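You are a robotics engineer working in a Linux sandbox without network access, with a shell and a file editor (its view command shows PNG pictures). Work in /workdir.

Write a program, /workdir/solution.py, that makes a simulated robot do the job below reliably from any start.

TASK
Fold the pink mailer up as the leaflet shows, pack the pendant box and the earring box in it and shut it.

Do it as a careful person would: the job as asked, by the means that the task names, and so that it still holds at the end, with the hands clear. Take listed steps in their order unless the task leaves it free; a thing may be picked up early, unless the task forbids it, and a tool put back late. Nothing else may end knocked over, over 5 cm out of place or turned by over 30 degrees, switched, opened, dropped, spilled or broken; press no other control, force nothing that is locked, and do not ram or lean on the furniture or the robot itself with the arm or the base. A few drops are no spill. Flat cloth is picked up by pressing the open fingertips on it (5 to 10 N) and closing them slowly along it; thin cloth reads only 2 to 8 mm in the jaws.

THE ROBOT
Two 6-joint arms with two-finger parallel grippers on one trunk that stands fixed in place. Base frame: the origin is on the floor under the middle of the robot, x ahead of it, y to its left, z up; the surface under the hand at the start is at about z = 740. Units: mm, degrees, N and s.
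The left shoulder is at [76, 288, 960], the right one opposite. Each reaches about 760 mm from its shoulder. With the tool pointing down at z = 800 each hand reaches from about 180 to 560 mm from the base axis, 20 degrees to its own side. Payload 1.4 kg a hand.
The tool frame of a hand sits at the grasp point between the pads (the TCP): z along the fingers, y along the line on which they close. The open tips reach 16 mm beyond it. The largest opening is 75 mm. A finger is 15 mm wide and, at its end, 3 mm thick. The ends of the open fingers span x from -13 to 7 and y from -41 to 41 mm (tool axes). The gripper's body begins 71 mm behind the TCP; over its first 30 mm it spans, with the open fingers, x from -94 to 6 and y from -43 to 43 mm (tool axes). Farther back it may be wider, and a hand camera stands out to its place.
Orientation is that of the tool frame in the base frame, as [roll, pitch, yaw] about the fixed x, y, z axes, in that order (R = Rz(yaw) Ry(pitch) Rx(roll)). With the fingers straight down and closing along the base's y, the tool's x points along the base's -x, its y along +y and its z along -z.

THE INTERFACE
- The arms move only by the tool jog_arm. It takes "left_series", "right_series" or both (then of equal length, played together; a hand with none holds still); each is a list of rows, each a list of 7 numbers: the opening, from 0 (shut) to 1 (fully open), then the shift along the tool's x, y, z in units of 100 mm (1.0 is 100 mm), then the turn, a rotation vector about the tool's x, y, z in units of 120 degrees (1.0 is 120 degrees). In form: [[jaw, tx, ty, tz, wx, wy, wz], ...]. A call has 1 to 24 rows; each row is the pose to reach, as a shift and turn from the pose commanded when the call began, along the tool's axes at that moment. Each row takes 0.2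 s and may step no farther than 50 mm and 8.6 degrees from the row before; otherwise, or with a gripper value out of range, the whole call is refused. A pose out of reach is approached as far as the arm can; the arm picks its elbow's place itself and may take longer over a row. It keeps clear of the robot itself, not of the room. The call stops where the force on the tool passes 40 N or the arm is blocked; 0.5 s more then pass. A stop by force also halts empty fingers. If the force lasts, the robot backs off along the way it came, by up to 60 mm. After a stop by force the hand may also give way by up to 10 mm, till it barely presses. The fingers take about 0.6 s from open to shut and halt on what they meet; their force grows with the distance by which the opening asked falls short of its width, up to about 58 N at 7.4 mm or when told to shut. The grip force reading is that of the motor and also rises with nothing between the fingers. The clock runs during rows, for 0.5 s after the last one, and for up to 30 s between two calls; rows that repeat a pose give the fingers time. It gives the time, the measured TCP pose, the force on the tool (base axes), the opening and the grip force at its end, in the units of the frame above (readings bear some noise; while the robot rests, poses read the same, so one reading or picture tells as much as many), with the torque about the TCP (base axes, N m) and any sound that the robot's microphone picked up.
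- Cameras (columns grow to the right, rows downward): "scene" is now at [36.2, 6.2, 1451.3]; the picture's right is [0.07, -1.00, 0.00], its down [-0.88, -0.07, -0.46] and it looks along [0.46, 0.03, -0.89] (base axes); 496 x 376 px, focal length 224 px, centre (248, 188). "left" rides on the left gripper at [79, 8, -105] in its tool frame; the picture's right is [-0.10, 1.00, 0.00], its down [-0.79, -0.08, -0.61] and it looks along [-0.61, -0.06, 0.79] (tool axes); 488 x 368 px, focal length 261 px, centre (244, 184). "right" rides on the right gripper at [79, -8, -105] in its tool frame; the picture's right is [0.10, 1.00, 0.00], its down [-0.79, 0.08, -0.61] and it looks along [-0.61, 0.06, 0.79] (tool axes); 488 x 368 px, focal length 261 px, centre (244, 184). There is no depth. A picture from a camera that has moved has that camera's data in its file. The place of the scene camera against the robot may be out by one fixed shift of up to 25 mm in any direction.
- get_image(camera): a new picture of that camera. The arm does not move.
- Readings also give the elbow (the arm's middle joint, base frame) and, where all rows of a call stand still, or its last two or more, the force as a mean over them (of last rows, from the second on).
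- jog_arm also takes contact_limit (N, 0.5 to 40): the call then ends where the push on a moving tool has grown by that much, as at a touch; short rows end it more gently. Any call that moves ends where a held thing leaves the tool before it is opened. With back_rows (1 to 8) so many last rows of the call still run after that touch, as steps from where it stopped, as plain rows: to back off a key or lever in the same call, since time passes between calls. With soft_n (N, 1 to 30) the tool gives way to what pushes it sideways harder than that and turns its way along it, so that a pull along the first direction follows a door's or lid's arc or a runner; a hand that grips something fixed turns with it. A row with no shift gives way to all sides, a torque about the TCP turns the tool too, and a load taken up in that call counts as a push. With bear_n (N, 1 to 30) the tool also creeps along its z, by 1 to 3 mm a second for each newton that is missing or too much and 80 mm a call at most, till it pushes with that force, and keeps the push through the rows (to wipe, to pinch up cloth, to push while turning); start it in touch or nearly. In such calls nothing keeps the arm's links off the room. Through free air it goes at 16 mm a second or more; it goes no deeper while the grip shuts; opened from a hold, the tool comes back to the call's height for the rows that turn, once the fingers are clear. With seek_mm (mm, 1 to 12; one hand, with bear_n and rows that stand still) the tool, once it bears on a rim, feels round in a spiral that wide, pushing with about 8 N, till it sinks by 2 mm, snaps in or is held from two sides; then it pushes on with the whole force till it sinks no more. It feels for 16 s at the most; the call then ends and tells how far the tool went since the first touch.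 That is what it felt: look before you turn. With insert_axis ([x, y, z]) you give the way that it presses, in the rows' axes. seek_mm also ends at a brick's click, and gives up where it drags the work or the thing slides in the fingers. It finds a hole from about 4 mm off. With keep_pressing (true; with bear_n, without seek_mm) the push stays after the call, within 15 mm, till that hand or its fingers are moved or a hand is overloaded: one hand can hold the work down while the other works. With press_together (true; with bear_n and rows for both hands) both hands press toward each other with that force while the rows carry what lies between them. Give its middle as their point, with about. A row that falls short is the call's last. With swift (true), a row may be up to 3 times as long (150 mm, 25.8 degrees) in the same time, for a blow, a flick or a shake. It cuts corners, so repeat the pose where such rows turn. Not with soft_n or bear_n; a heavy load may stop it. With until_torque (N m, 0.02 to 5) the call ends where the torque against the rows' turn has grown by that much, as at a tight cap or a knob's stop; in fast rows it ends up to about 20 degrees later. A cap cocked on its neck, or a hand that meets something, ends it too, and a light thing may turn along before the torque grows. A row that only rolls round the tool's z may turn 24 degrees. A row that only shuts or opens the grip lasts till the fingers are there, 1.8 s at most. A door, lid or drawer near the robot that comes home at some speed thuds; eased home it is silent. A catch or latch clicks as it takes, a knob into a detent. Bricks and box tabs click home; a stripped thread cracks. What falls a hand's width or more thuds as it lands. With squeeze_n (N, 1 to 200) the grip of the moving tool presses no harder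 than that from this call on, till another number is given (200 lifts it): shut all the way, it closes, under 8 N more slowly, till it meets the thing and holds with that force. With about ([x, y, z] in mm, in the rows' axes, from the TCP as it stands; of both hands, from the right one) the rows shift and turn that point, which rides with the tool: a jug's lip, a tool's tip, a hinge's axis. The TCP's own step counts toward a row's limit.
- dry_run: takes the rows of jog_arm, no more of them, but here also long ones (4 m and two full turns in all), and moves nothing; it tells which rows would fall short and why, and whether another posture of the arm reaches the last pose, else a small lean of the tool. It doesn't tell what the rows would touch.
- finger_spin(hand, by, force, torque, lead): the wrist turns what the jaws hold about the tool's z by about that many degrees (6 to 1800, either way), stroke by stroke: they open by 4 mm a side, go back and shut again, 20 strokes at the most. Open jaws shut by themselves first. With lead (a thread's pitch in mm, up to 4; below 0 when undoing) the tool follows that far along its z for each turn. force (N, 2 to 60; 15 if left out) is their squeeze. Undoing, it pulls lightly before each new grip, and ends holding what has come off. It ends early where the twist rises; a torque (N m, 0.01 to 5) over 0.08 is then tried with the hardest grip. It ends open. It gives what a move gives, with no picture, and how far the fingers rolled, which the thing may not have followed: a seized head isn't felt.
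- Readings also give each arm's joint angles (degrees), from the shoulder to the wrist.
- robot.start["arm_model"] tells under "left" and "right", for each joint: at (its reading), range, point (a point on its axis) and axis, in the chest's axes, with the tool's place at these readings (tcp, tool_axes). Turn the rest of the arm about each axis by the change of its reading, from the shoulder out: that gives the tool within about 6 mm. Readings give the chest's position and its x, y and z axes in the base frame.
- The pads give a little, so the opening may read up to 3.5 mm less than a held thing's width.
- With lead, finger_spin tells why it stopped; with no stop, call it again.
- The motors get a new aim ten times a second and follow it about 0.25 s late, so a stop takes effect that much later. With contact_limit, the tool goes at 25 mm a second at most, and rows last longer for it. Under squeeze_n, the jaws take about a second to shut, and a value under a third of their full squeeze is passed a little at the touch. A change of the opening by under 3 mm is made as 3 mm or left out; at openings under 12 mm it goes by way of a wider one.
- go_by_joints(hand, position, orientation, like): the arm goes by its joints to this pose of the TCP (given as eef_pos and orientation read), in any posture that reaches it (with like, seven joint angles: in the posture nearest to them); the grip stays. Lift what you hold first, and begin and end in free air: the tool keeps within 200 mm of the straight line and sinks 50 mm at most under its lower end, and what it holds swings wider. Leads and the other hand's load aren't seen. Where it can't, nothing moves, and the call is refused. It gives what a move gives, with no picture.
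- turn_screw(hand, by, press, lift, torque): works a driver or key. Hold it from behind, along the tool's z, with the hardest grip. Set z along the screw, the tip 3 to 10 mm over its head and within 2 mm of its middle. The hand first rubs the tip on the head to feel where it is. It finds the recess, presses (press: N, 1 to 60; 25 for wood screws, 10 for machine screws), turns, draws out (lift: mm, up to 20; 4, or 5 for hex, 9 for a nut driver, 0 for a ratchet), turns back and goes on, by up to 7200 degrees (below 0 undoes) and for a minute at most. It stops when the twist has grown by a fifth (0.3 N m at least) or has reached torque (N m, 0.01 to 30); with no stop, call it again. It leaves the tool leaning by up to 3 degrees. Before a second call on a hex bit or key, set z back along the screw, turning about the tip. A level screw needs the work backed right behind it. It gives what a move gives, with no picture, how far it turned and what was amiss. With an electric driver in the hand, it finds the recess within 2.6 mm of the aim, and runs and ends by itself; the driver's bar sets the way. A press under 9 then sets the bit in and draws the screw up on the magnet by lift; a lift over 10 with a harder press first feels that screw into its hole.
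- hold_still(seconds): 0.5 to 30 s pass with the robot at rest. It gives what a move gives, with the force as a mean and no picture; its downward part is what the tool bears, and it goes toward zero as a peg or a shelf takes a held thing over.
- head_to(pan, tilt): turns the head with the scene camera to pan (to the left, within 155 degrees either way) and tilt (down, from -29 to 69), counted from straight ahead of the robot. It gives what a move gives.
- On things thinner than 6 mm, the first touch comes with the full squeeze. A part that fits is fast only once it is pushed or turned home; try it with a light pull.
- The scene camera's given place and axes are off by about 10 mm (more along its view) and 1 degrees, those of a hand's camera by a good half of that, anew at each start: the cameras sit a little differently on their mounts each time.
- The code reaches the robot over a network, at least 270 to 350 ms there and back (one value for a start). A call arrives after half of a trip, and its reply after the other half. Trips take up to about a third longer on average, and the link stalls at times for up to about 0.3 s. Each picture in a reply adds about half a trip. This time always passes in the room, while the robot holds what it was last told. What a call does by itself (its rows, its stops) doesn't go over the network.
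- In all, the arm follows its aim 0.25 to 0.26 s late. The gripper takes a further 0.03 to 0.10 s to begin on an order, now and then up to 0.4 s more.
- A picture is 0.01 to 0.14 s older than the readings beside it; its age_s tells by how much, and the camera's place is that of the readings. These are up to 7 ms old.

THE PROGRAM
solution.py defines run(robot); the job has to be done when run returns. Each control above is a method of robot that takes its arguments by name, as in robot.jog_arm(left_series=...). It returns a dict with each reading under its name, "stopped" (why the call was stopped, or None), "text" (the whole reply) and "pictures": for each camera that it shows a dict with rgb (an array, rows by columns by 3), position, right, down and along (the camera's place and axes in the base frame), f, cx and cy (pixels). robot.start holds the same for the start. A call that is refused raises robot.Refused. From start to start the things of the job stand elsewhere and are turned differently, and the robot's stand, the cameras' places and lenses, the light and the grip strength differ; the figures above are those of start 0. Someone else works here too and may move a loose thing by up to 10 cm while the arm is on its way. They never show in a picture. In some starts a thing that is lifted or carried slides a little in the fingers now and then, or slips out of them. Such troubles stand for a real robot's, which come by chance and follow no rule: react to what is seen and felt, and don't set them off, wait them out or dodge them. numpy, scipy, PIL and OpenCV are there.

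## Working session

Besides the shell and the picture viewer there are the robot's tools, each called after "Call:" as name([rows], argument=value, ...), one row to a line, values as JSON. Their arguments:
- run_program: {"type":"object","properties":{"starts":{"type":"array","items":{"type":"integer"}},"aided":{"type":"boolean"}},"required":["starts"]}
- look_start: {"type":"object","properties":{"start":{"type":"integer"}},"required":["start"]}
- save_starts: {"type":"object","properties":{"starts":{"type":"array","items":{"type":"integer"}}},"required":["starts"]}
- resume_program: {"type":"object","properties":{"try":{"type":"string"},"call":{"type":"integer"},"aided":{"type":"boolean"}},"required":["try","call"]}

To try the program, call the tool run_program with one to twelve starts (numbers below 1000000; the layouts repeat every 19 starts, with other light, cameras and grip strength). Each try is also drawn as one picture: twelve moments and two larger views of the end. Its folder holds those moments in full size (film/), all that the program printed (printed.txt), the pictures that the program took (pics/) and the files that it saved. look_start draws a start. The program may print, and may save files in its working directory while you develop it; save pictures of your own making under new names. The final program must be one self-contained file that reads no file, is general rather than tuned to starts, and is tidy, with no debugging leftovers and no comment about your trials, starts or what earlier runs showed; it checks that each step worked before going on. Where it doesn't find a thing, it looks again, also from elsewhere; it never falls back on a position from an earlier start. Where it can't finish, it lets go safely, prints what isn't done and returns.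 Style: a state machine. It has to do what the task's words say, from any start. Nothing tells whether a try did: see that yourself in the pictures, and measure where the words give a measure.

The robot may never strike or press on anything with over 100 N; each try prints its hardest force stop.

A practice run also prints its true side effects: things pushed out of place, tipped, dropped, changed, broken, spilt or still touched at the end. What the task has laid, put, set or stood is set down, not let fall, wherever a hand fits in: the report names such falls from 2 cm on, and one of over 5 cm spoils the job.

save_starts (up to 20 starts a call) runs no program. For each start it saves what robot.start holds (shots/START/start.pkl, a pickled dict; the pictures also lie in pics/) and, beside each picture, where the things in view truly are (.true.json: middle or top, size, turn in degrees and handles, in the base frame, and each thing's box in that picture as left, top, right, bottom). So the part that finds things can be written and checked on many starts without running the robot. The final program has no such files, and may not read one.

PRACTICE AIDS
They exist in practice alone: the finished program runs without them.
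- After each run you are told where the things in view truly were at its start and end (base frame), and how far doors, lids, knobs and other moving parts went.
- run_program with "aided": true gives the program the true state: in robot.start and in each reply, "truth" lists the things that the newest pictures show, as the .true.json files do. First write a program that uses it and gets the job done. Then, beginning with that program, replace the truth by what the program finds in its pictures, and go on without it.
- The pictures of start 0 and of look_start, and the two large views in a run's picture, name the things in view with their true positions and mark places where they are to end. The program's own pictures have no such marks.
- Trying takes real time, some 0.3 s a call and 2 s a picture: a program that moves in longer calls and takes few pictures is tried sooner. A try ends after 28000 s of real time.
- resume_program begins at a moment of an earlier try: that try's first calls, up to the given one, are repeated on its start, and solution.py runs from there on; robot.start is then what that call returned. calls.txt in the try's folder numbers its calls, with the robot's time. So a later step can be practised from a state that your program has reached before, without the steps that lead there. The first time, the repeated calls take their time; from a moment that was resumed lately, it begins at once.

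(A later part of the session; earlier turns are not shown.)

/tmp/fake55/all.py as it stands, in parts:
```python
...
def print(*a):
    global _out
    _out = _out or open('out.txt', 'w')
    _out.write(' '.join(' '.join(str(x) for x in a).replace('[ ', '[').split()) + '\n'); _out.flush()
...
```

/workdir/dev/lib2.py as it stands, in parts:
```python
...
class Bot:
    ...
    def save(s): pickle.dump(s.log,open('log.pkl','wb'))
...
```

Call:
run_program(starts=[210,211,212,213,214,215,216,217,218,221], aided=false)

```text
start 210: the program ran to its end; ended at 1455 s after 594 calls; force stops 0; side effects: none; picture: runs/143_start210/film.png
truly, at the start (base frame, mm): pink mailer middle [397.0, 191.0, 741.0], turned -118.0 degrees; pendant box middle [495.0, -201.0, 757.0], turned 164.0 degrees; pink mailer inside top [400.0, 189.0, 743.0], turned -118.0 degrees; earring box middle [525.0, -101.0, 757.0], turned 164.0 degrees; pink mailer front wall middle [322.0, 232.0, 741.0], turned to 0.0 degrees (shut 90.0, open 0.0); pink mailer right front ear middle [271.0, 135.0, 741.0], turned to -0.0 degrees (shut 90.0, open 0.0); pink mailer right outer wall middle [340.0, 86.0, 741.0], turned to -0.0 degrees (shut 90.0, open 0.0); pink mailer back wall middle [472.0, 151.0, 741.0], turned to -0.0 degrees (shut 90.0, open 0.0); pink mailer right wall top middle [323.0, 55.0, 741.0], turned to 0.0 degrees (shut 90.0, open 0.0); pink mailer right back ear middle [419.0, 56.0, 741.0], turned to 0.0 degrees (shut 90.0, open 0.0); pink mailer left front ear middle [375.0, 327.0, 741.0], turned to -0.0 degrees (shut 90.0, open 0.0); pink mailer left outer wall middle [454.0, 297.0, 741.0], turned to -0.0 degrees (shut 90.0, open 0.0); pink mailer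 right inner wall middle [307.0, 25.0, 741.0], turned to 0.0 degrees (shut 90.0, open 0.0); pink mailer left back ear middle [523.0, 247.0, 741.0], turned to 0.0 degrees (shut 90.0, open 0.0); pink mailer left wall top middle [470.0, 328.0, 741.0], turned to 0.0 degrees (shut 90.0, open 0.0); pink mailer lid middle [546.0, 111.0, 741.0], turned to -0.0 degrees (shut 90.0, open 0.0)
truly, at the end (base frame, mm): pink mailer middle [424.0, 112.0, 741.0], turned -90.0 degrees; pink mailer left wall top middle [424.0, 198.0, 805.0], turned to 81.8 degrees (shut 90.0, open 0.0); pink mailer left outer wall middle [424.0, 201.0, 773.0], turned to 89.6 degrees (shut 90.0, open 0.0); pink mailer left inner wall middle [424.0, 194.0, 775.0], turned to 97.4 degrees (shut 90.0, open 0.0); pink mailer left lid wing middle [425.0, 187.0, 779.0], turned to 96.0 degrees (shut 90.0, open 0.0); pink mailer lid middle [424.0, 112.0, 802.0], turned to 91.4 degrees (shut 90.0, open 0.0); pink mailer front wall middle [369.0, 112.0, 773.0], turned to 89.4 degrees (shut 90.0, open 0.0); pink mailer tuck flap middle [372.0, 112.0, 772.0], turned to 88.2 degrees (shut 90.0, open 0.0); pink mailer back wall middle [477.0, 112.0, 773.0], turned to 90.9 degrees (shut 90.0, open 0.0); order board middle [509.0, -153.0, 744.0], turned 164.0 degrees; pink mailer right wall top middle [424.0, 27.0, 805.0], turned to 85.4 degrees (shut 90.0, open 0.0); pink mailer right lid wing middle [425.0, 38.0, 779.0], turned to 96.5 degrees (shut 90.0, open 0.0); pink mailer right inner wall middle [424.0, 31.0, 774.0], turned to 93.9 degrees (shut 90.0, open 0.0); pink mailer right outer wall middle [424.0, 24.0, 773.0], turned to 89.6 degrees (shut 90.0, open 0.0)
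truly, parts that move: pink mailer front wall turns from 90 (shut) to 0 (open) degrees: 0 at the start, 0 to 89.8 on the way, 89.4 at the end; pink mailer right front ear turns from 90 (shut) to 0 (open) degrees: -0 at the start, -0 to 165.2 on the way, 89.5 at the end; pink mailer right outer wall turns from 90 (shut) to 0 (open) degrees: -0 at the start, -0.6 to 90.4 on the way, 89.6 at the end; pink mailer back wall turns from 90 (shut) to 0 (open) degrees: -0 at the start, -0.1 to 162.5 on the way, 90.9 at the end; pink mailer right wall top turns from 90 (shut) to 0 (open) degrees: 0 at the start, -0.6 to 98.8 on the way, 85.4 at the end; pink mailer right back ear turns from 90 (shut) to 0 (open) degrees: 0 at the start, -78.4 to 158.6 on the way, 89.5 at the end; pink mailer left front ear turns from 90 (shut) to 0 (open) degrees: -0 at the start, -1.5 to 167.4 on the way, 89.5 at the end; pink mailer left outer wall turns from 90 (shut) to 0 (open) degrees: -0 at the start, -0 to 90.4 on the way, 89.6 at the end
The mailer is folded, packed and shut.

start 211: the program ran to its end; ended at 1500 s after 606 calls; force stops 0; side effects: none; picture: runs/143_start211/film.png
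truly, at the start (base frame, mm): pink mailer middle [387.0, 190.0, 741.0], turned -100.0 degrees; pendant box middle [508.0, -114.0, 757.0], turned -38.0 degrees; pink mailer inside top [391.0, 189.0, 743.0], turned -100.0 degrees; earring box middle [442.0, -197.0, 757.0], turned -38.0 degrees; pink mailer front wall middle [303.0, 204.0, 741.0], turned to 0.0 degrees (shut 90.0, open 0.0); pink mailer right front ear middle [286.0, 97.0, 741.0], turned to -0.0 degrees (shut 90.0, open 0.0); pink mailer left front ear middle [322.0, 311.0, 741.0], turned to -0.0 degrees (shut 90.0, open 0.0); pink mailer right outer wall middle [367.0, 72.0, 741.0], turned to -0.0 degrees (shut 90.0, open 0.0); pink mailer back wall middle [471.0, 176.0, 741.0], turned to -0.0 degrees (shut 90.0, open 0.0); pink mailer left outer wall middle [407.0, 308.0, 741.0], turned to -0.0 degrees (shut 90.0, open 0.0); pink mailer right wall top middle [361.0, 37.0, 741.0], turned to 0.0 degrees (shut 90.0, open 0.0); pink mailer right back ear middle [452.0, 69.0, 741.0], turned to 0.0 degrees (shut 90.0, open 0.0); pink mailer left wall top middle [413.0, 343.0, 741.0], turned to 0.0 degrees (shut 90.0, open 0.0); pink mailer left back ear middle [488.0, 283.0, 741.0], turned to 0.0 degrees (shut 90.0, open 0.0); pink mailer right inner wall middle [355.0, 4.0, 741.0], turned to 0.0 degrees (shut 90.0, open 0.0); pink mailer left inner wall middle [419.0, 376.0, 741.0], turned to 0.0 degrees (shut 90.0, open 0.0)
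truly, at the end (base frame, mm): pink mailer left wall top middle [416.0, 199.0, 805.0], turned to 82.6 degrees (shut 90.0, open 0.0); pink mailer left outer wall middle [416.0, 202.0, 773.0], turned to 89.6 degrees (shut 90.0, open 0.0); pink mailer left inner wall middle [416.0, 195.0, 774.0], turned to 96.7 degrees (shut 90.0, open 0.0); pink mailer left lid wing middle [417.0, 190.0, 779.0], turned to 92.7 degrees (shut 90.0, open 0.0); pink mailer lid middle [416.0, 114.0, 802.0], turned to 91.4 degrees (shut 90.0, open 0.0); pink mailer front wall middle [362.0, 114.0, 773.0], turned to 89.4 degrees (shut 90.0, open 0.0); pink mailer tuck flap middle [365.0, 114.0, 772.0], turned to 88.2 degrees (shut 90.0, open 0.0); order board middle [477.0, -154.0, 744.0], turned -38.0 degrees; pink mailer back wall middle [469.0, 114.0, 773.0], turned to 91.0 degrees (shut 90.0, open 0.0); pink mailer right wall top middle [416.0, 29.0, 805.0], turned to 87.7 degrees (shut 90.0, open 0.0); pink mailer right inner wall middle [416.0, 32.0, 774.0], turned to 92.5 degrees (shut 90.0, open 0.0); pink mailer right outer wall middle [416.0, 25.0, 773.0], turned to 89.6 degrees (shut 90.0, open 0.0)
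truly, parts that move: pink mailer front wall turns from 90 (shut) to 0 (open) degrees: 0 at the start, 0 to 89.8 on the way, 89.4 at the end; pink mailer right front ear turns from 90 (shut) to 0 (open) degrees: -0 at the start, -0 to 160.9 on the way, 89.5 at the end; pink mailer left front ear turns from 90 (shut) to 0 (open) degrees: -0 at the start, -1.5 to 167.4 on the way, 89.5 at the end; pink mailer right outer wall turns from 90 (shut) to 0 (open) degrees: -0 at the start, -0.7 to 90.4 on the way, 89.6 at the end; pink mailer back wall turns from 90 (shut) to 0 (open) degrees: -0 at the start, -0.1 to 162.5 on the way, 91 at the end; pink mailer left outer wall turns from 90 (shut) to 0 (open) degrees: -0 at the start, -0 to 90.4 on the way, 89.6 at the end; pink mailer right wall top turns from 90 (shut) to 0 (open) degrees: 0 at the start, -0.7 to 98.5 on the way, 87.7 at the end; pink mailer right back ear turns from 90 (shut) to 0 (open) degrees: 0 at the start, -78.2 to 157.9 on the way, 89.5 at the end
The mailer is folded, packed and shut.

start 212: the program ran to its end; ended at 1417 s after 591 calls; force stops 0; side effects: none; picture: runs/143_start212/film.png
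truly, at the start (base frame, mm): pink mailer middle [364.0, 71.0, 741.0], turned -100.0 degrees; pendant box middle [474.0, -262.0, 757.0], turned -111.0 degrees; pink mailer inside top [368.0, 70.0, 743.0], turned -100.0 degrees; earring box middle [376.0, -224.0, 757.0], turned -111.0 degrees; pink mailer left inner wall middle [396.0, 257.0, 741.0], turned to 0.0 degrees (shut 90.0, open 0.0); pink mailer left wall top middle [390.0, 223.0, 741.0], turned to 0.0 degrees (shut 90.0, open 0.0); pink mailer left front ear middle [300.0, 192.0, 741.0], turned to -0.0 degrees (shut 90.0, open 0.0); pink mailer left outer wall middle [384.0, 189.0, 741.0], turned to -0.0 degrees (shut 90.0, open 0.0); order board middle [428.0, -244.0, 744.0], turned -111.0 degrees; pink mailer left back ear middle [465.0, 163.0, 741.0], turned to 0.0 degrees (shut 90.0, open 0.0); pink mailer front wall middle [280.0, 85.0, 741.0], turned to 0.0 degrees (shut 90.0, open 0.0)
truly, at the end (base frame, mm): pink mailer left wall top middle [419.0, 195.0, 805.0], turned to 82.7 degrees (shut 90.0, open 0.0); order board middle [427.0, -245.0, 744.0], turned -111.0 degrees; pink mailer left outer wall middle [419.0, 199.0, 773.0], turned to 89.6 degrees (shut 90.0, open 0.0); pink mailer left inner wall middle [419.0, 192.0, 774.0], turned to 96.6 degrees (shut 90.0, open 0.0); pink mailer left lid wing middle [421.0, 186.0, 779.0], turned to 93.6 degrees (shut 90.0, open 0.0); pink mailer lid middle [424.0, 110.0, 802.0], turned to 91.3 degrees (shut 90.0, open 0.0); pink mailer front wall middle [369.0, 108.0, 773.0], turned to 89.4 degrees (shut 90.0, open 0.0); pink mailer tuck flap middle [372.0, 108.0, 772.0], turned to 88.2 degrees (shut 90.0, open 0.0); pink mailer back wall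 middle [477.0, 113.0, 773.0], turned to 91.0 degrees (shut 90.0, open 0.0); pink mailer right wall top middle [427.0, 25.0, 805.0], turned to 87.0 degrees (shut 90.0, open 0.0); pink mailer right inner wall middle [427.0, 28.0, 774.0], turned to 93.2 degrees (shut 90.0, open 0.0); pink mailer right outer wall middle [427.0, 22.0, 773.0], turned to 89.6 degrees (shut 90.0, open 0.0)
truly, parts that move: pink mailer left inner wall turns from 90 (shut) to 0 (open) degrees: 0 at the start, 0 to 110.2 on the way, 96.6 at the end; pink mailer left wall top turns from 90 (shut) to 0 (open) degrees: 0 at the start, 0 to 99.3 on the way, 82.7 at the end; pink mailer left front ear turns from 90 (shut) to 0 (open) degrees: -0 at the start, -1.5 to 167.9 on the way, 89.5 at the end; pink mailer left outer wall turns from 90 (shut) to 0 (open) degrees: -0 at the start, -0 to 90.4 on the way, 89.6 at the end; pink mailer left back ear turns from 90 (shut) to 0 (open) degrees: 0 at the start, -78.2 to 168 on the way, 89.5 at the end; pink mailer front wall turns from 90 (shut) to 0 (open) degrees: 0 at the start, 0 to 89.8 on the way, 89.4 at the end; pink mailer left lid wing turns from 90 (shut) to 0 (open) degrees: 0 at the start, -22 to 172 on the way, 93.6 at the end; pink mailer back wall turns from 90 (shut) to 0 (open) degrees: -0 at the start, -0.1 to 162.5 on the way, 91 at the end
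The mailer is folded, packed and shut.

start 213: the program ran to its end; ended at 1561 s after 628 calls; force stops 0; side effects: none; picture: runs/143_start213/film.png
truly, at the start (base frame, mm): pink mailer middle [424.0, -25.0, 741.0], turned -105.0 degrees; pendant box middle [517.0, -282.0, 757.0], turned -56.0 degrees; pink mailer inside top [428.0, -26.0, 743.0], turned -105.0 degrees; earring box middle [430.0, -341.0, 757.0], turned -56.0 degrees; pink mailer left inner wall middle [472.0, 158.0, 741.0], turned to 0.0 degrees (shut 90.0, open 0.0); pink mailer left front ear middle [370.0, 101.0, 741.0], turned to -0.0 degrees (shut 90.0, open 0.0); pink mailer left wall top middle [463.0, 125.0, 741.0], turned to 0.0 degrees (shut 90.0, open 0.0); pink mailer left outer wall middle [454.0, 91.0, 741.0], turned to -0.0 degrees (shut 90.0, open 0.0); order board middle [476.0, -310.0, 744.0], turned -56.0 degrees; pink mailer right inner wall middle [376.0, -208.0, 741.0], turned to 0.0 degrees (shut 90.0, open 0.0)
truly, at the end (base frame, mm): order board middle [476.0, -310.0, 744.0], turned -56.0 degrees; pink mailer left wall top middle [426.0, 198.0, 805.0], turned to 82.0 degrees (shut 90.0, open 0.0); pink mailer left outer wall middle [426.0, 201.0, 773.0], turned to 89.6 degrees (shut 90.0, open 0.0); pink mailer left inner wall middle [426.0, 194.0, 774.0], turned to 97.3 degrees (shut 90.0, open 0.0); pink mailer left lid wing middle [428.0, 187.0, 779.0], turned to 95.9 degrees (shut 90.0, open 0.0); pink mailer lid middle [432.0, 113.0, 802.0], turned to 91.3 degrees (shut 90.0, open 0.0); pink mailer front wall middle [377.0, 109.0, 773.0], turned to 89.4 degrees (shut 90.0, open 0.0); pink mailer tuck flap middle [380.0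, 110.0, 772.0], turned to 88.3 degrees (shut 90.0, open 0.0); pink mailer back wall middle [485.0, 116.0, 773.0], turned to 91.0 degrees (shut 90.0, open 0.0); pink mailer right wall top middle [437.0, 28.0, 805.0], turned to 88.7 degrees (shut 90.0, open 0.0); pink mailer right inner wall middle [437.0, 31.0, 774.0], turned to 91.5 degrees (shut 90.0, open 0.0); pink mailer right outer wall middle [437.0, 24.0, 773.0], turned to 89.6 degrees (shut 90.0, open 0.0)
truly, parts that move: pink mailer left inner wall turns from 90 (shut) to 0 (open) degrees: 0 at the start, -0.1 to 108.7 on the way, 97.3 at the end; pink mailer left front ear turns from 90 (shut) to 0 (open) degrees: -0 at the start, -1.5 to 167.5 on the way, 89.5 at the end; pink mailer left wall top turns from 90 (shut) to 0 (open) degrees: 0 at the start, -0.1 to 99.1 on the way, 82 at the end; pink mailer left outer wall turns from 90 (shut) to 0 (open) degrees: -0 at the start, -0 to 90.4 on the way, 89.6 at the end; pink mailer right inner wall turns from 90 (shut) to 0 (open) degrees: 0 at the start, -0.1 to 111.8 on the way, 91.5 at the end; pink mailer right wall top turns from 90 (shut) to 0 (open) degrees: 0 at the start, -0.6 to 98.5 on the way, 88.7 at the end; pink mailer right outer wall turns from 90 (shut) to 0 (open) degrees: -0 at the start, -0.7 to 90.4 on the way, 89.6 at the end; pink mailer right back ear turns from 90 (shut) to 0 (open) degrees: 0 at the start, -78.5 to 154.8 on the way, 89.5 at the end
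The mailer is folded, packed and shut.

start 214: the program ran to its end; ended at 1708 s after 731 calls; force stops 1, the hardest at 40 N; side effects: none; picture: runs/143_start214/film.png
truly, at the start (base frame, mm): pink mailer middle [367.0, 188.0, 741.0], turned -124.0 degrees; pendant box middle [294.0, -219.0, 757.0], turned 175.0 degrees; pink mailer inside top [370.0, 186.0, 743.0], turned -124.0 degrees; earring box middle [304.0, -114.0, 757.0], turned 175.0 degrees; order board middle [299.0, -169.0, 744.0], turned 175.0 degrees; pink mailer right inner wall middle [262.0, 31.0, 741.0], turned to 0.0 degrees (shut 90.0, open 0.0); pink mailer right front ear middle [237.0, 144.0, 741.0], turned to -0.0 degrees (shut 90.0, open 0.0); pink mailer front wall middle [296.0, 235.0, 741.0], turned to 0.0 degrees (shut 90.0, open 0.0); pink mailer right outer wall middle [300.0, 88.0, 741.0], turned to -0.0 degrees (shut 90.0, open 0.0); pink mailer right back ear middle [377.0, 51.0, 741.0], turned to 0.0 degrees (shut 90.0, open 0.0); pink mailer right wall top middle [281.0, 59.0, 741.0], turned to 0.0 degrees (shut 90.0, open 0.0); pink mailer right lid wing middle [453.0, 10.0, 741.0], turned to 0.0 degrees (shut 90.0, open 0.0); pink mailer back wall middle [438.0, 140.0, 741.0], turned to -0.0 degrees (shut 90.0, open 0.0); pink mailer left front ear middle [358.0, 325.0, 741.0], turned to -0.0 degrees (shut 90.0, open 0.0); pink mailer left outer wall middle [434.0, 288.0, 741.0], turned to -0.0 degrees (shut 90.0, open 0.0); pink mailer left back ear middle [497.0, 232.0, 741.0], turned to 0.0 degrees (shut 90.0, open 0.0)
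truly, at the end (base frame, mm): pink mailer left wall top middle [427.0, 193.0, 805.0], turned to 83.1 degrees (shut 90.0, open 0.0); pink mailer left outer wall middle [427.0, 197.0, 773.0], turned to 89.6 degrees (shut 90.0, open 0.0); pink mailer left inner wall middle [427.0, 190.0, 774.0], turned to 96.2 degrees (shut 90.0, open 0.0); order board middle [290.0, -190.0, 744.0], turned -178.0 degrees; pink mailer lid middle [430.0, 108.0, 802.0], turned to 91.3 degrees (shut 90.0, open 0.0); pink mailer front wall middle [375.0, 107.0, 773.0], turned to 89.3 degrees (shut 90.0, open 0.0); pink mailer right wall top middle [432.0, 23.0, 805.0], turned to 89.7 degrees (shut 90.0, open 0.0); pink mailer right inner wall middle [432.0, 27.0, 774.0], turned to 89.6 degrees (shut 90.0, open 0.0)
truly, parts that move: pink mailer right inner wall turns from 90 (shut) to 0 (open) degrees: 0 at the start, 0 to 100.2 on the way, 89.6 at the end; pink mailer right front ear turns from 90 (shut) to 0 (open) degrees: -0 at the start, -0 to 163.3 on the way, 89.5 at the end; pink mailer front wall turns from 90 (shut) to 0 (open) degrees: 0 at the start, 0 to 90.4 on the way, 89.3 at the end; pink mailer right outer wall turns from 90 (shut) to 0 (open) degrees: -0 at the start, -0.7 to 90.4 on the way, 89.6 at the end; pink mailer right back ear turns from 90 (shut) to 0 (open) degrees: 0 at the start, -78.3 to 161.8 on the way, 89.5 at the end; pink mailer right wall top turns from 90 (shut) to 0 (open) degrees: 0 at the start, -0.6 to 98.7 on the way, 89.7 at the end; pink mailer right lid wing turns from 90 (shut) to 0 (open) degrees: 0 at the start, -1.4 to 172 on the way, 94.9 at the end; pink mailer back wall turns from 90 (shut) to 0 (open) degrees: -0 at the start, -0.1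 to 162.5 on the way, 91 at the end
Could not see how the mailer stands: the mailer does not look as expected.
Could not see how the mailer stands: the mailer does not look as expected.
Could not hook the left lid wing: an arm stopped: stopped in row 2 (left hand): the force on the tool passed its limit at 40 N (the readings are from after the stop); the commanded pose is now the measured one.
The mailer is folded, packed and shut.

start 215: the program ran to its end; ended at 1727 s after 688 calls; force stops 0; side effects: none; picture: runs/143_start215/film.png
truly, at the start (base frame, mm): pink mailer middle [494.0, 218.0, 741.0], turned -101.0 degrees; pendant box middle [577.0, -188.0, 757.0], turned 157.0 degrees; pink mailer inside top [498.0, 217.0, 743.0], turned -101.0 degrees; earring box middle [618.0, -91.0, 757.0], turned 157.0 degrees; pink mailer front wall middle [411.0, 234.0, 741.0], turned to 0.0 degrees (shut 90.0, open 0.0); pink mailer right front ear middle [392.0, 127.0, 741.0], turned to -0.0 degrees (shut 90.0, open 0.0); pink mailer left front ear middle [432.0, 341.0, 741.0], turned to -0.0 degrees (shut 90.0, open 0.0); pink mailer right outer wall middle [472.0, 100.0, 741.0], turned to -0.0 degrees (shut 90.0, open 0.0); pink mailer right wall top middle [466.0, 66.0, 741.0], turned to 0.0 degrees (shut 90.0, open 0.0); pink mailer left outer wall middle [517.0, 336.0, 741.0], turned to -0.0 degrees (shut 90.0, open 0.0); pink mailer right inner wall middle [460.0, 32.0, 741.0], turned to 0.0 degrees (shut 90.0, open 0.0); pink mailer left wall top middle [523.0, 370.0, 741.0], turned to 0.0 degrees (shut 90.0, open 0.0); pink mailer back wall middle [579.0, 202.0, 741.0], turned to -0.0 degrees (shut 90.0, open 0.0); pink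 mailer right back ear middle [557.0, 96.0, 741.0], turned to 0.0 degrees (shut 90.0, open 0.0); pink mailer left inner wall middle [529.0, 404.0, 741.0], turned to 0.0 degrees (shut 90.0, open 0.0); pink mailer left back ear middle [597.0, 310.0, 741.0], turned to 0.0 degrees (shut 90.0, open 0.0)
truly, at the end (base frame, mm): pink mailer middle [428.0, 119.0, 741.0], turned -91.0 degrees; pink mailer left wall top middle [429.0, 204.0, 805.0], turned to 90.3 degrees (shut 90.0, open 0.0); pink mailer left outer wall middle [429.0, 207.0, 773.0], turned to 89.6 degrees (shut 90.0, open 0.0); pink mailer left lid wing middle [430.0, 196.0, 779.0], turned to 89.1 degrees (shut 90.0, open 0.0); pink mailer lid middle [428.0, 119.0, 802.0], turned to 91.4 degrees (shut 90.0, open 0.0); pink mailer front wall middle [373.0, 119.0, 773.0], turned to 89.3 degrees (shut 90.0, open 0.0); pink mailer tuck flap middle [376.0, 119.0, 772.0], turned to 88.2 degrees (shut 90.0, open 0.0); pink mailer back wall middle [481.0, 118.0, 773.0], turned to 91.0 degrees (shut 90.0, open 0.0); pink mailer right wall top middle [427.0, 33.0, 805.0], turned to 86.7 degrees (shut 90.0, open 0.0); pink mailer right inner wall middle [427.0, 37.0, 774.0], turned to 93.5 degrees (shut 90.0, open 0.0); pink mailer right outer wall middle [427.0, 30.0, 773.0], turned to 89.6 degrees (shut 90.0, open 0.0); order board middle [597.0, -142.0, 744.0], turned 157.0 degrees
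truly, parts that move: pink mailer front wall turns from 90 (shut) to 0 (open) degrees: 0 at the start, -0.1 to 89.8 on the way, 89.3 at the end; pink mailer right front ear turns from 90 (shut) to 0 (open) degrees: -0 at the start, -0 to 161.6 on the way, 89.5 at the end; pink mailer left front ear turns from 90 (shut) to 0 (open) degrees: -0 at the start, -1.5 to 165.8 on the way, 89.5 at the end; pink mailer right outer wall turns from 90 (shut) to 0 (open) degrees: -0 at the start, -0.3 to 90.4 on the way, 89.6 at the end; pink mailer right wall top turns from 90 (shut) to 0 (open) degrees: 0 at the start, -0.6 to 98.4 on the way, 86.7 at the end; pink mailer left outer wall turns from 90 (shut) to 0 (open) degrees: -0 at the start, -0 to 90.4 on the way, 89.6 at the end; pink mailer right inner wall turns from 90 (shut) to 0 (open) degrees: 0 at the start, 0 to 111.8 on the way, 93.5 at the end; pink mailer left wall top turns from 90 (shut) to 0 (open) degrees: 0 at the start, -0.1 to 99.3 on the way, 90.3 at the end
The mailer is folded, packed and shut.

start 216: the program ran to its end; ended at 1497 s after 628 calls; force stops 0; side effects: none; picture: runs/143_start216/film.png
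truly, at the start (base frame, mm): pink mailer middle [290.0, 56.0, 741.0], turned -68.0 degrees; pendant box middle [389.0, -315.0, 757.0], turned -173.0 degrees; pink mailer inside top [293.0, 57.0, 743.0], turned -68.0 degrees; earring box middle [376.0, -210.0, 757.0], turned -173.0 degrees; order board middle [383.0, -265.0, 744.0], turned -173.0 degrees; pink mailer front wall middle [211.0, 24.0, 741.0], turned to 0.0 degrees (shut 90.0, open 0.0); pink mailer back wall middle [369.0, 88.0, 741.0], turned to -0.0 degrees (shut 90.0, open 0.0); pink mailer right outer wall middle [335.0, -55.0, 741.0], turned to -0.0 degrees (shut 90.0, open 0.0); pink mailer right front ear middle [252.0, -76.0, 741.0], turned to -0.0 degrees (shut 90.0, open 0.0); pink mailer left outer wall middle [245.0, 167.0, 741.0], turned to -0.0 degrees (shut 90.0, open 0.0); pink mailer left front ear middle [171.0, 125.0, 741.0], turned to -0.0 degrees (shut 90.0, open 0.0); pink mailer right back ear middle [408.0, -14.0, 741.0], turned to 0.0 degrees (shut 90.0, open 0.0); pink mailer right inner wall middle [360.0, -120.0, 741.0], turned to 0.0 degrees (shut 90.0, open 0.0); pink mailer right wall top middle [348.0, -88.0, 741.0], turned to 0.0 degrees (shut 90.0, open 0.0); pink mailer left back ear middle [327.0, 188.0, 741.0], turned to 0.0 degrees (shut 90.0, open 0.0); pink mailer left wall top middle [232.0, 199.0, 741.0], turned to 0.0 degrees (shut 90.0, open 0.0)
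truly, at the end (base frame, mm): order board middle [383.0, -266.0, 744.0], turned -173.0 degrees; pink mailer left wall top middle [429.0, 190.0, 805.0], turned to 82.4 degrees (shut 90.0, open 0.0); pink mailer left outer wall middle [429.0, 194.0, 773.0], turned to 89.6 degrees (shut 90.0, open 0.0); pink mailer left inner wall middle [429.0, 187.0, 774.0], turned to 96.9 degrees (shut 90.0, open 0.0); pink mailer left lid wing middle [430.0, 180.0, 779.0], turned to 95.6 degrees (shut 90.0, open 0.0); pink mailer lid middle [430.0, 105.0, 802.0], turned to 91.3 degrees (shut 90.0, open 0.0); pink mailer front wall middle [375.0, 105.0, 773.0], turned to 89.3 degrees (shut 90.0, open 0.0); pink mailer tuck flap middle [378.0, 105.0, 772.0], turned to 88.3 degrees (shut 90.0, open 0.0); pink mailer back wall middle [483.0, 106.0, 773.0], turned to 91.0 degrees (shut 90.0, open 0.0); pink mailer right wall top middle [430.0, 20.0, 805.0], turned to 86.5 degrees (shut 90.0, open 0.0); pink mailer right inner wall middle [430.0, 24.0, 774.0], turned to 92.8 degrees (shut 90.0, open 0.0); pink mailer right outer wall middle [430.0, 17.0, 773.0], turned to 89.6 degrees (shut 90.0, open 0.0)
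truly, parts that move: pink mailer front wall turns from 90 (shut) to 0 (open) degrees: 0 at the start, 0 to 89.8 on the way, 89.3 at the end; pink mailer back wall turns from 90 (shut) to 0 (open) degrees: -0 at the start, -0.1 to 161.8 on the way, 91 at the end; pink mailer right outer wall turns from 90 (shut) to 0 (open) degrees: -0 at the start, -0.7 to 90.4 on the way, 89.6 at the end; pink mailer right front ear turns from 90 (shut) to 0 (open) degrees: -0 at the start, -0 to 163.7 on the way, 89.5 at the end; pink mailer left outer wall turns from 90 (shut) to 0 (open) degrees: -0 at the start, -0 to 90.4 on the way, 89.6 at the end; pink mailer left front ear turns from 90 (shut) to 0 (open) degrees: -0 at the start, -1.5 to 170 on the way, 89.5 at the end; pink mailer right back ear turns from 90 (shut) to 0 (open) degrees: 0 at the start, -75.5 to 156.2 on the way, 89.5 at the end; pink mailer right inner wall turns from 90 (shut) to 0 (open) degrees: 0 at the start, -0.1 to 111.5 on the way, 92.8 at the end
The mailer is folded, packed and shut.

start 217: the program ran to its end; ended at 1689 s after 695 calls; force stops 0; side effects: none; picture: runs/143_start217/film.png
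truly, at the start (base frame, mm): pink mailer middle [382.0, 155.0, 741.0], turned -53.0 degrees; pendant box middle [494.0, -193.0, 757.0], turned -119.0 degrees; pink mailer inside top [385.0, 158.0, 743.0], turned -53.0 degrees; earring box middle [403.0, -142.0, 757.0], turned -119.0 degrees; pink mailer front wall middle [314.0, 104.0, 741.0], turned to 0.0 degrees (shut 90.0, open 0.0); pink mailer left front ear middle [249.0, 192.0, 741.0], turned to -0.0 degrees (shut 90.0, open 0.0); pink mailer left outer wall middle [310.0, 251.0, 741.0], turned to -0.0 degrees (shut 90.0, open 0.0); pink mailer left wall top middle [289.0, 279.0, 741.0], turned to 0.0 degrees (shut 90.0, open 0.0); pink mailer left inner wall middle [268.0, 306.0, 741.0], turned to 0.0 degrees (shut 90.0, open 0.0); pink mailer right front ear middle [380.0, 18.0, 741.0], turned to -0.0 degrees (shut 90.0, open 0.0); pink mailer back wall middle [450.0, 207.0, 741.0], turned to -0.0 degrees (shut 90.0, open 0.0); pink mailer left back ear middle [384.0, 293.0, 741.0], turned to 0.0 degrees (shut 90.0, open 0.0); pink mailer right outer wall middle [454.0, 59.0, 741.0], turned to -0.0 degrees (shut 90.0, open 0.0); pink mailer right wall top middle [475.0, 31.0, 741.0], turned to 0.0 degrees (shut 90.0, open 0.0); pink mailer right back ear middle [514.0, 119.0, 741.0], turned to 0.0 degrees (shut 90.0, open 0.0); pink mailer lid middle [517.0, 257.0, 741.0], turned to -0.0 degrees (shut 90.0, open 0.0)
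truly, at the end (base frame, mm): pink mailer middle [427.0, 114.0, 741.0], turned -89.0 degrees; pink mailer left wall top middle [425.0, 199.0, 805.0], turned to 83.5 degrees (shut 90.0, open 0.0); pink mailer left outer wall middle [425.0, 202.0, 773.0], turned to 89.6 degrees (shut 90.0, open 0.0); order board middle [450.0, -169.0, 744.0], turned -119.0 degrees; pink mailer lid middle [428.0, 114.0, 802.0], turned to 91.2 degrees (shut 90.0, open 0.0); pink mailer front wall middle [373.0, 112.0, 773.0], turned to 89.4 degrees (shut 90.0, open 0.0); pink mailer right wall top middle [429.0, 29.0, 805.0], turned to 85.7 degrees (shut 90.0, open 0.0); pink mailer right inner wall middle [429.0, 32.0, 774.0], turned to 93.7 degrees (shut 90.0, open 0.0); pink mailer right outer wall middle [429.0, 25.0, 773.0], turned to 89.6 degrees (shut 90.0, open 0.0)
truly, parts that move: pink mailer front wall turns from 90 (shut) to 0 (open) degrees: 0 at the start, 0 to 91.1 on the way, 89.4 at the end; pink mailer left front ear turns from 90 (shut) to 0 (open) degrees: -0 at the start, -1.5 to 168.7 on the way, 89.5 at the end; pink mailer left outer wall turns from 90 (shut) to 0 (open) degrees: -0 at the start, -0 to 90.4 on the way, 89.6 at the end; pink mailer left wall top turns from 90 (shut) to 0 (open) degrees: 0 at the start, -0.1 to 99.2 on the way, 83.5 at the end; pink mailer left inner wall turns from 90 (shut) to 0 (open) degrees: 0 at the start, -0.1 to 109.5 on the way, 95.8 at the end; pink mailer right front ear turns from 90 (shut) to 0 (open) degrees: -0 at the start, -0 to 165.3 on the way, 89.5 at the end; pink mailer back wall turns from 90 (shut) to 0 (open) degrees: -0 at the start, -0.1 to 162.4 on the way, 91 at the end; pink mailer left back ear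 turns from 90 (shut) to 0 (open) degrees: 0 at the start, -78 to 164.5 on the way, 89.5 at the end
Could not fold the tuck flap: the mailer is not where it was.
The mailer is folded, packed and shut.

start 218: the program ran to its end; ended at 1458 s after 603 calls; force stops 0; side effects: none; picture: runs/143_start218/film.png
truly, at the start (base frame, mm): pink mailer middle [338.0, 101.0, 741.0], turned -72.0 degrees; pendant box middle [439.0, -204.0, 757.0], turned 41.0 degrees; pink mailer inside top [342.0, 102.0, 743.0], turned -72.0 degrees; earring box middle [508.0, -283.0, 757.0], turned 41.0 degrees; pink mailer front wall middle [257.0, 74.0, 741.0], turned to 0.0 degrees (shut 90.0, open 0.0); pink mailer left outer wall middle [300.0, 215.0, 741.0], turned to -0.0 degrees (shut 90.0, open 0.0); pink mailer back wall middle [419.0, 128.0, 741.0], turned to -0.0 degrees (shut 90.0, open 0.0); pink mailer left front ear middle [224.0, 178.0, 741.0], turned to -0.0 degrees (shut 90.0, open 0.0); pink mailer left wall top middle [290.0, 248.0, 741.0], turned to 0.0 degrees (shut 90.0, open 0.0); pink mailer left back ear middle [384.0, 231.0, 741.0], turned to 0.0 degrees (shut 90.0, open 0.0); pink mailer right outer wall middle [376.0, -13.0, 741.0], turned to -0.0 degrees (shut 90.0, open 0.0); pink mailer right front ear middle [292.0, -29.0, 741.0], turned to -0.0 degrees (shut 90.0, open 0.0); pink mailer left inner wall middle [279.0, 281.0, 741.0], turned to 0.0 degrees (shut 90.0, open 0.0); pink mailer right back ear middle [452.0, 24.0, 741.0], turned to 0.0 degrees (shut 90.0, open 0.0); pink mailer right wall top middle [387.0, -46.0, 741.0], turned to 0.0 degrees (shut 90.0, open 0.0); pink mailer lid middle [499.0, 154.0, 741.0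], turned to -0.0 degrees (shut 90.0, open 0.0)
truly, at the end (base frame, mm): pink mailer left wall top middle [422.0, 199.0, 805.0], turned to 83.1 degrees (shut 90.0, open 0.0); pink mailer left outer wall middle [422.0, 202.0, 773.0], turned to 89.6 degrees (shut 90.0, open 0.0); pink mailer left inner wall middle [422.0, 195.0, 774.0], turned to 96.2 degrees (shut 90.0, open 0.0); pink mailer left lid wing middle [423.0, 189.0, 779.0], turned to 94.7 degrees (shut 90.0, open 0.0); order board middle [472.0, -241.0, 744.0], turned 41.0 degrees; pink mailer lid middle [424.0, 113.0, 802.0], turned to 91.3 degrees (shut 90.0, open 0.0); pink mailer front wall middle [369.0, 112.0, 773.0], turned to 89.4 degrees (shut 90.0, open 0.0); pink mailer tuck flap middle [372.0, 112.0, 772.0], turned to 88.3 degrees (shut 90.0, open 0.0); pink mailer back wall middle [477.0, 114.0, 773.0], turned to 91.0 degrees (shut 90.0, open 0.0); pink mailer right wall top middle [425.0, 28.0, 805.0], turned to 85.8 degrees (shut 90.0, open 0.0); pink mailer right inner wall middle [425.0, 32.0, 774.0], turned to 93.5 degrees (shut 90.0, open 0.0); pink mailer right outer wall middle [425.0, 25.0, 773.0], turned to 89.6 degrees (shut 90.0, open 0.0)
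truly, parts that move: pink mailer front wall turns from 90 (shut) to 0 (open) degrees: 0 at the start, 0 to 89.7 on the way, 89.4 at the end; pink mailer left outer wall turns from 90 (shut) to 0 (open) degrees: -0 at the start, -0 to 90.4 on the way, 89.6 at the end; pink mailer back wall turns from 90 (shut) to 0 (open) degrees: -0 at the start, -0.1 to 162.4 on the way, 91 at the end; pink mailer left front ear turns from 90 (shut) to 0 (open) degrees: -0 at the start, -1.5 to 167.1 on the way, 89.5 at the end; pink mailer left wall top turns from 90 (shut) to 0 (open) degrees: 0 at the start, 0 to 99.2 on the way, 83.1 at the end; pink mailer left back ear turns from 90 (shut) to 0 (open) degrees: 0 at the start, -78.1 to 171.1 on the way, 89.5 at the end; pink mailer right outer wall turns from 90 (shut) to 0 (open) degrees: -0 at the start, -0.7 to 90.4 on the way, 89.6 at the end; pink mailer right front ear turns from 90 (shut) to 0 (open) degrees: -0 at the start, -0 to 163.1 on the way, 89.5 at the end
The mailer is folded, packed and shut.

start 221: the program ran to its end; ended at 1556 s after 646 calls; force stops 0; side effects: none; picture: runs/143_start221/film.png
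truly, at the start (base frame, mm): pink mailer middle [290.0, 248.0, 741.0], turned -66.0 degrees; pendant box middle [371.0, -163.0, 757.0], turned -172.0 degrees; pink mailer inside top [293.0, 249.0, 743.0], turned -66.0 degrees; earring box middle [357.0, -59.0, 757.0], turned -172.0 degrees; pink mailer back wall middle [368.0, 282.0, 741.0], turned to -0.0 degrees (shut 90.0, open 0.0); pink mailer right outer wall middle [338.0, 138.0, 741.0], turned to -0.0 degrees (shut 90.0, open 0.0); pink mailer front wall middle [212.0, 214.0, 741.0], turned to 0.0 degrees (shut 90.0, open 0.0); pink mailer right back ear middle [410.0, 182.0, 741.0], turned to 0.0 degrees (shut 90.0, open 0.0); pink mailer right front ear middle [256.0, 114.0, 741.0], turned to -0.0 degrees (shut 90.0, open 0.0); pink mailer left outer wall middle [242.0, 358.0, 741.0], turned to -0.0 degrees (shut 90.0, open 0.0); pink mailer right wall top middle [352.0, 106.0, 741.0], turned to 0.0 degrees (shut 90.0, open 0.0); pink mailer left back ear middle [323.0, 381.0, 741.0], turned to 0.0 degrees (shut 90.0, open 0.0); pink mailer lid middle [445.0, 316.0, 741.0], turned to -0.0 degrees (shut 90.0, open 0.0); pink mailer right lid wing middle [485.0, 224.0, 741.0], turned to 0.0 degrees (shut 90.0, open 0.0); pink mailer right inner wall middle [365.0, 74.0, 741.0], turned to 0.0 degrees (shut 90.0, open 0.0); pink mailer left wall top middle [228.0, 390.0, 741.0], turned to 0.0 degrees (shut 90.0, open 0.0)
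truly, at the end (base frame, mm): pink mailer left wall top middle [415.0, 201.0, 805.0], turned to 81.4 degrees (shut 90.0, open 0.0); pink mailer left front ear middle [384.0, 200.0, 772.0], turned to 89.5 degrees (shut 90.0, open 0.0); pink mailer left outer wall middle [415.0, 205.0, 773.0], turned to 89.6 degrees (shut 90.0, open 0.0); pink mailer left inner wall middle [415.0, 197.0, 775.0], turned to 97.8 degrees (shut 90.0, open 0.0); pink mailer left lid wing middle [416.0, 190.0, 779.0], turned to 96.7 degrees (shut 90.0, open 0.0); pink mailer lid middle [417.0, 116.0, 802.0], turned to 91.3 degrees (shut 90.0, open 0.0); pink mailer front wall middle [362.0, 115.0, 773.0], turned to 89.3 degrees (shut 90.0, open 0.0); pink mailer tuck flap middle [365.0, 115.0, 772.0], turned to 88.3 degrees (shut 90.0, open 0.0); pink mailer back wall middle [470.0, 117.0, 773.0], turned to 91.0 degrees (shut 90.0, open 0.0); order board middle [364.0, -113.0, 744.0], turned -172.0 degrees; pink mailer right wall top middle [419.0, 31.0, 805.0], turned to 90.3 degrees (shut 90.0, open 0.0); pink mailer right inner wall middle [419.0, 35.0, 774.0], turned to 89.0 degrees (shut 90.0, open 0.0); pink mailer right outer wall middle [419.0, 28.0, 773.0], turned to 89.6 degrees (shut 90.0, open 0.0); mailer leaflet middle [740.0, 322.0, 873.0], turned -100.0 degrees
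truly, parts that move: pink mailer back wall turns from 90 (shut) to 0 (open) degrees: -0 at the start, -0.1 to 159.9 on the way, 91 at the end; pink mailer right outer wall turns from 90 (shut) to 0 (open) degrees: -0 at the start, -0.7 to 90.4 on the way, 89.6 at the end; pink mailer front wall turns from 90 (shut) to 0 (open) degrees: 0 at the start, 0 to 89.8 on the way, 89.3 at the end; pink mailer right back ear turns from 90 (shut) to 0 (open) degrees: 0 at the start, -68.2 to 163.4 on the way, 89.5 at the end; pink mailer right front ear turns from 90 (shut) to 0 (open) degrees: -0 at the start, -0 to 165.5 on the way, 89.5 at the end; pink mailer left outer wall turns from 90 (shut) to 0 (open) degrees: -0 at the start, -0 to 90.4 on the way, 89.6 at the end; pink mailer right wall top turns from 90 (shut) to 0 (open) degrees: 0 at the start, -0.7 to 97.8 on the way, 90.3 at the end; pink mailer left back ear turns from 90 (shut) to 0 (open) degrees: 0 at the start, -68.2 to 170 on the way, 89.5 at the end
Could not set the back wall upright: the right hand cannot reach its aim.
The mailer is folded, packed and shut.
```

```bash
cd /workdir && md5sum solution.py old/final_143.py && wc -l solution.py && ls runs | tail -15 && ls runs/143_start214 runs/143_start214/film
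```

```text
59f4a035baffb3528f639af785d1f58b  solution.py
59f4a035baffb3528f639af785d1f58b  old/final_143.py
2530 solution.py
142_start78
142_start79
142_start80
142_start81
142_start82
143_start210
143_start211
143_start212
143_start213
143_start214
143_start215
143_start216
143_start217
143_start218
143_start221
runs/143_start214:
calls.txt
film
film.png
pics
printed.txt
solution.py

runs/143_start214/film:
00_0s.png
01_51s.png
02_115s.png
03_173s.png
04_266s.png
05_412s.png
06_614s.png
07_803s.png
08_996s.png
09_1169s.png
10_1441s.png
11_1708s.png
```

View /workdir/runs/143_start214/film.png

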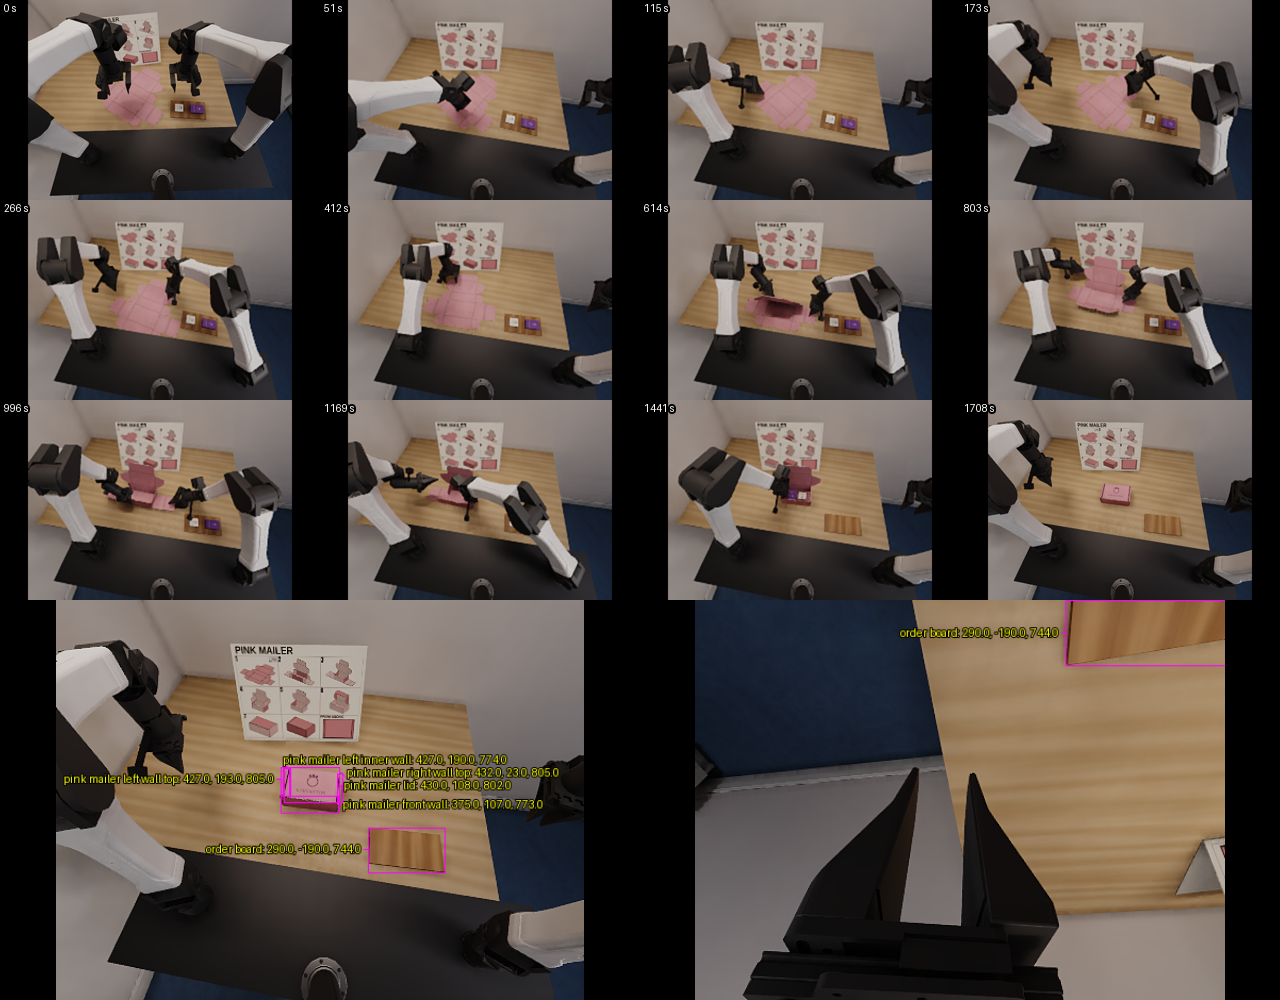

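```bash
cd /workdir && cat runs/143_start214/printed.txt | head -40; python3 - <<'E'
from PIL import Image
import glob
fs=sorted(glob.glob('runs/143_start214/film/*.png'))
ims=[Image.open(f).convert('RGB') for f in fs]
print(ims[0].size)
W,H=ims[0].size
out=Image.new('RGB',(4*400,3*300))
for i,im in enumerate(ims):
    c=im.crop((int(W*0.35),int(H*0.42),int(W*0.85),int(H*0.80))).resize((400,300),Image.LANCZOS)
    out.paste(c,((i%4)*400,(i//4)*300))
out.save('/tmp/b214.png')
E
```

```text
Could not see how the mailer stands: the mailer does not look as expected.
Could not see how the mailer stands: the mailer does not look as expected.
Could not hook the left lid wing: an arm stopped: stopped in row 2 (left hand): the force on the tool passed its limit at 40 N (the readings are from after the stop); the commanded pose is now the measured one.
The mailer is folded, packed and shut.
(640, 400)
```

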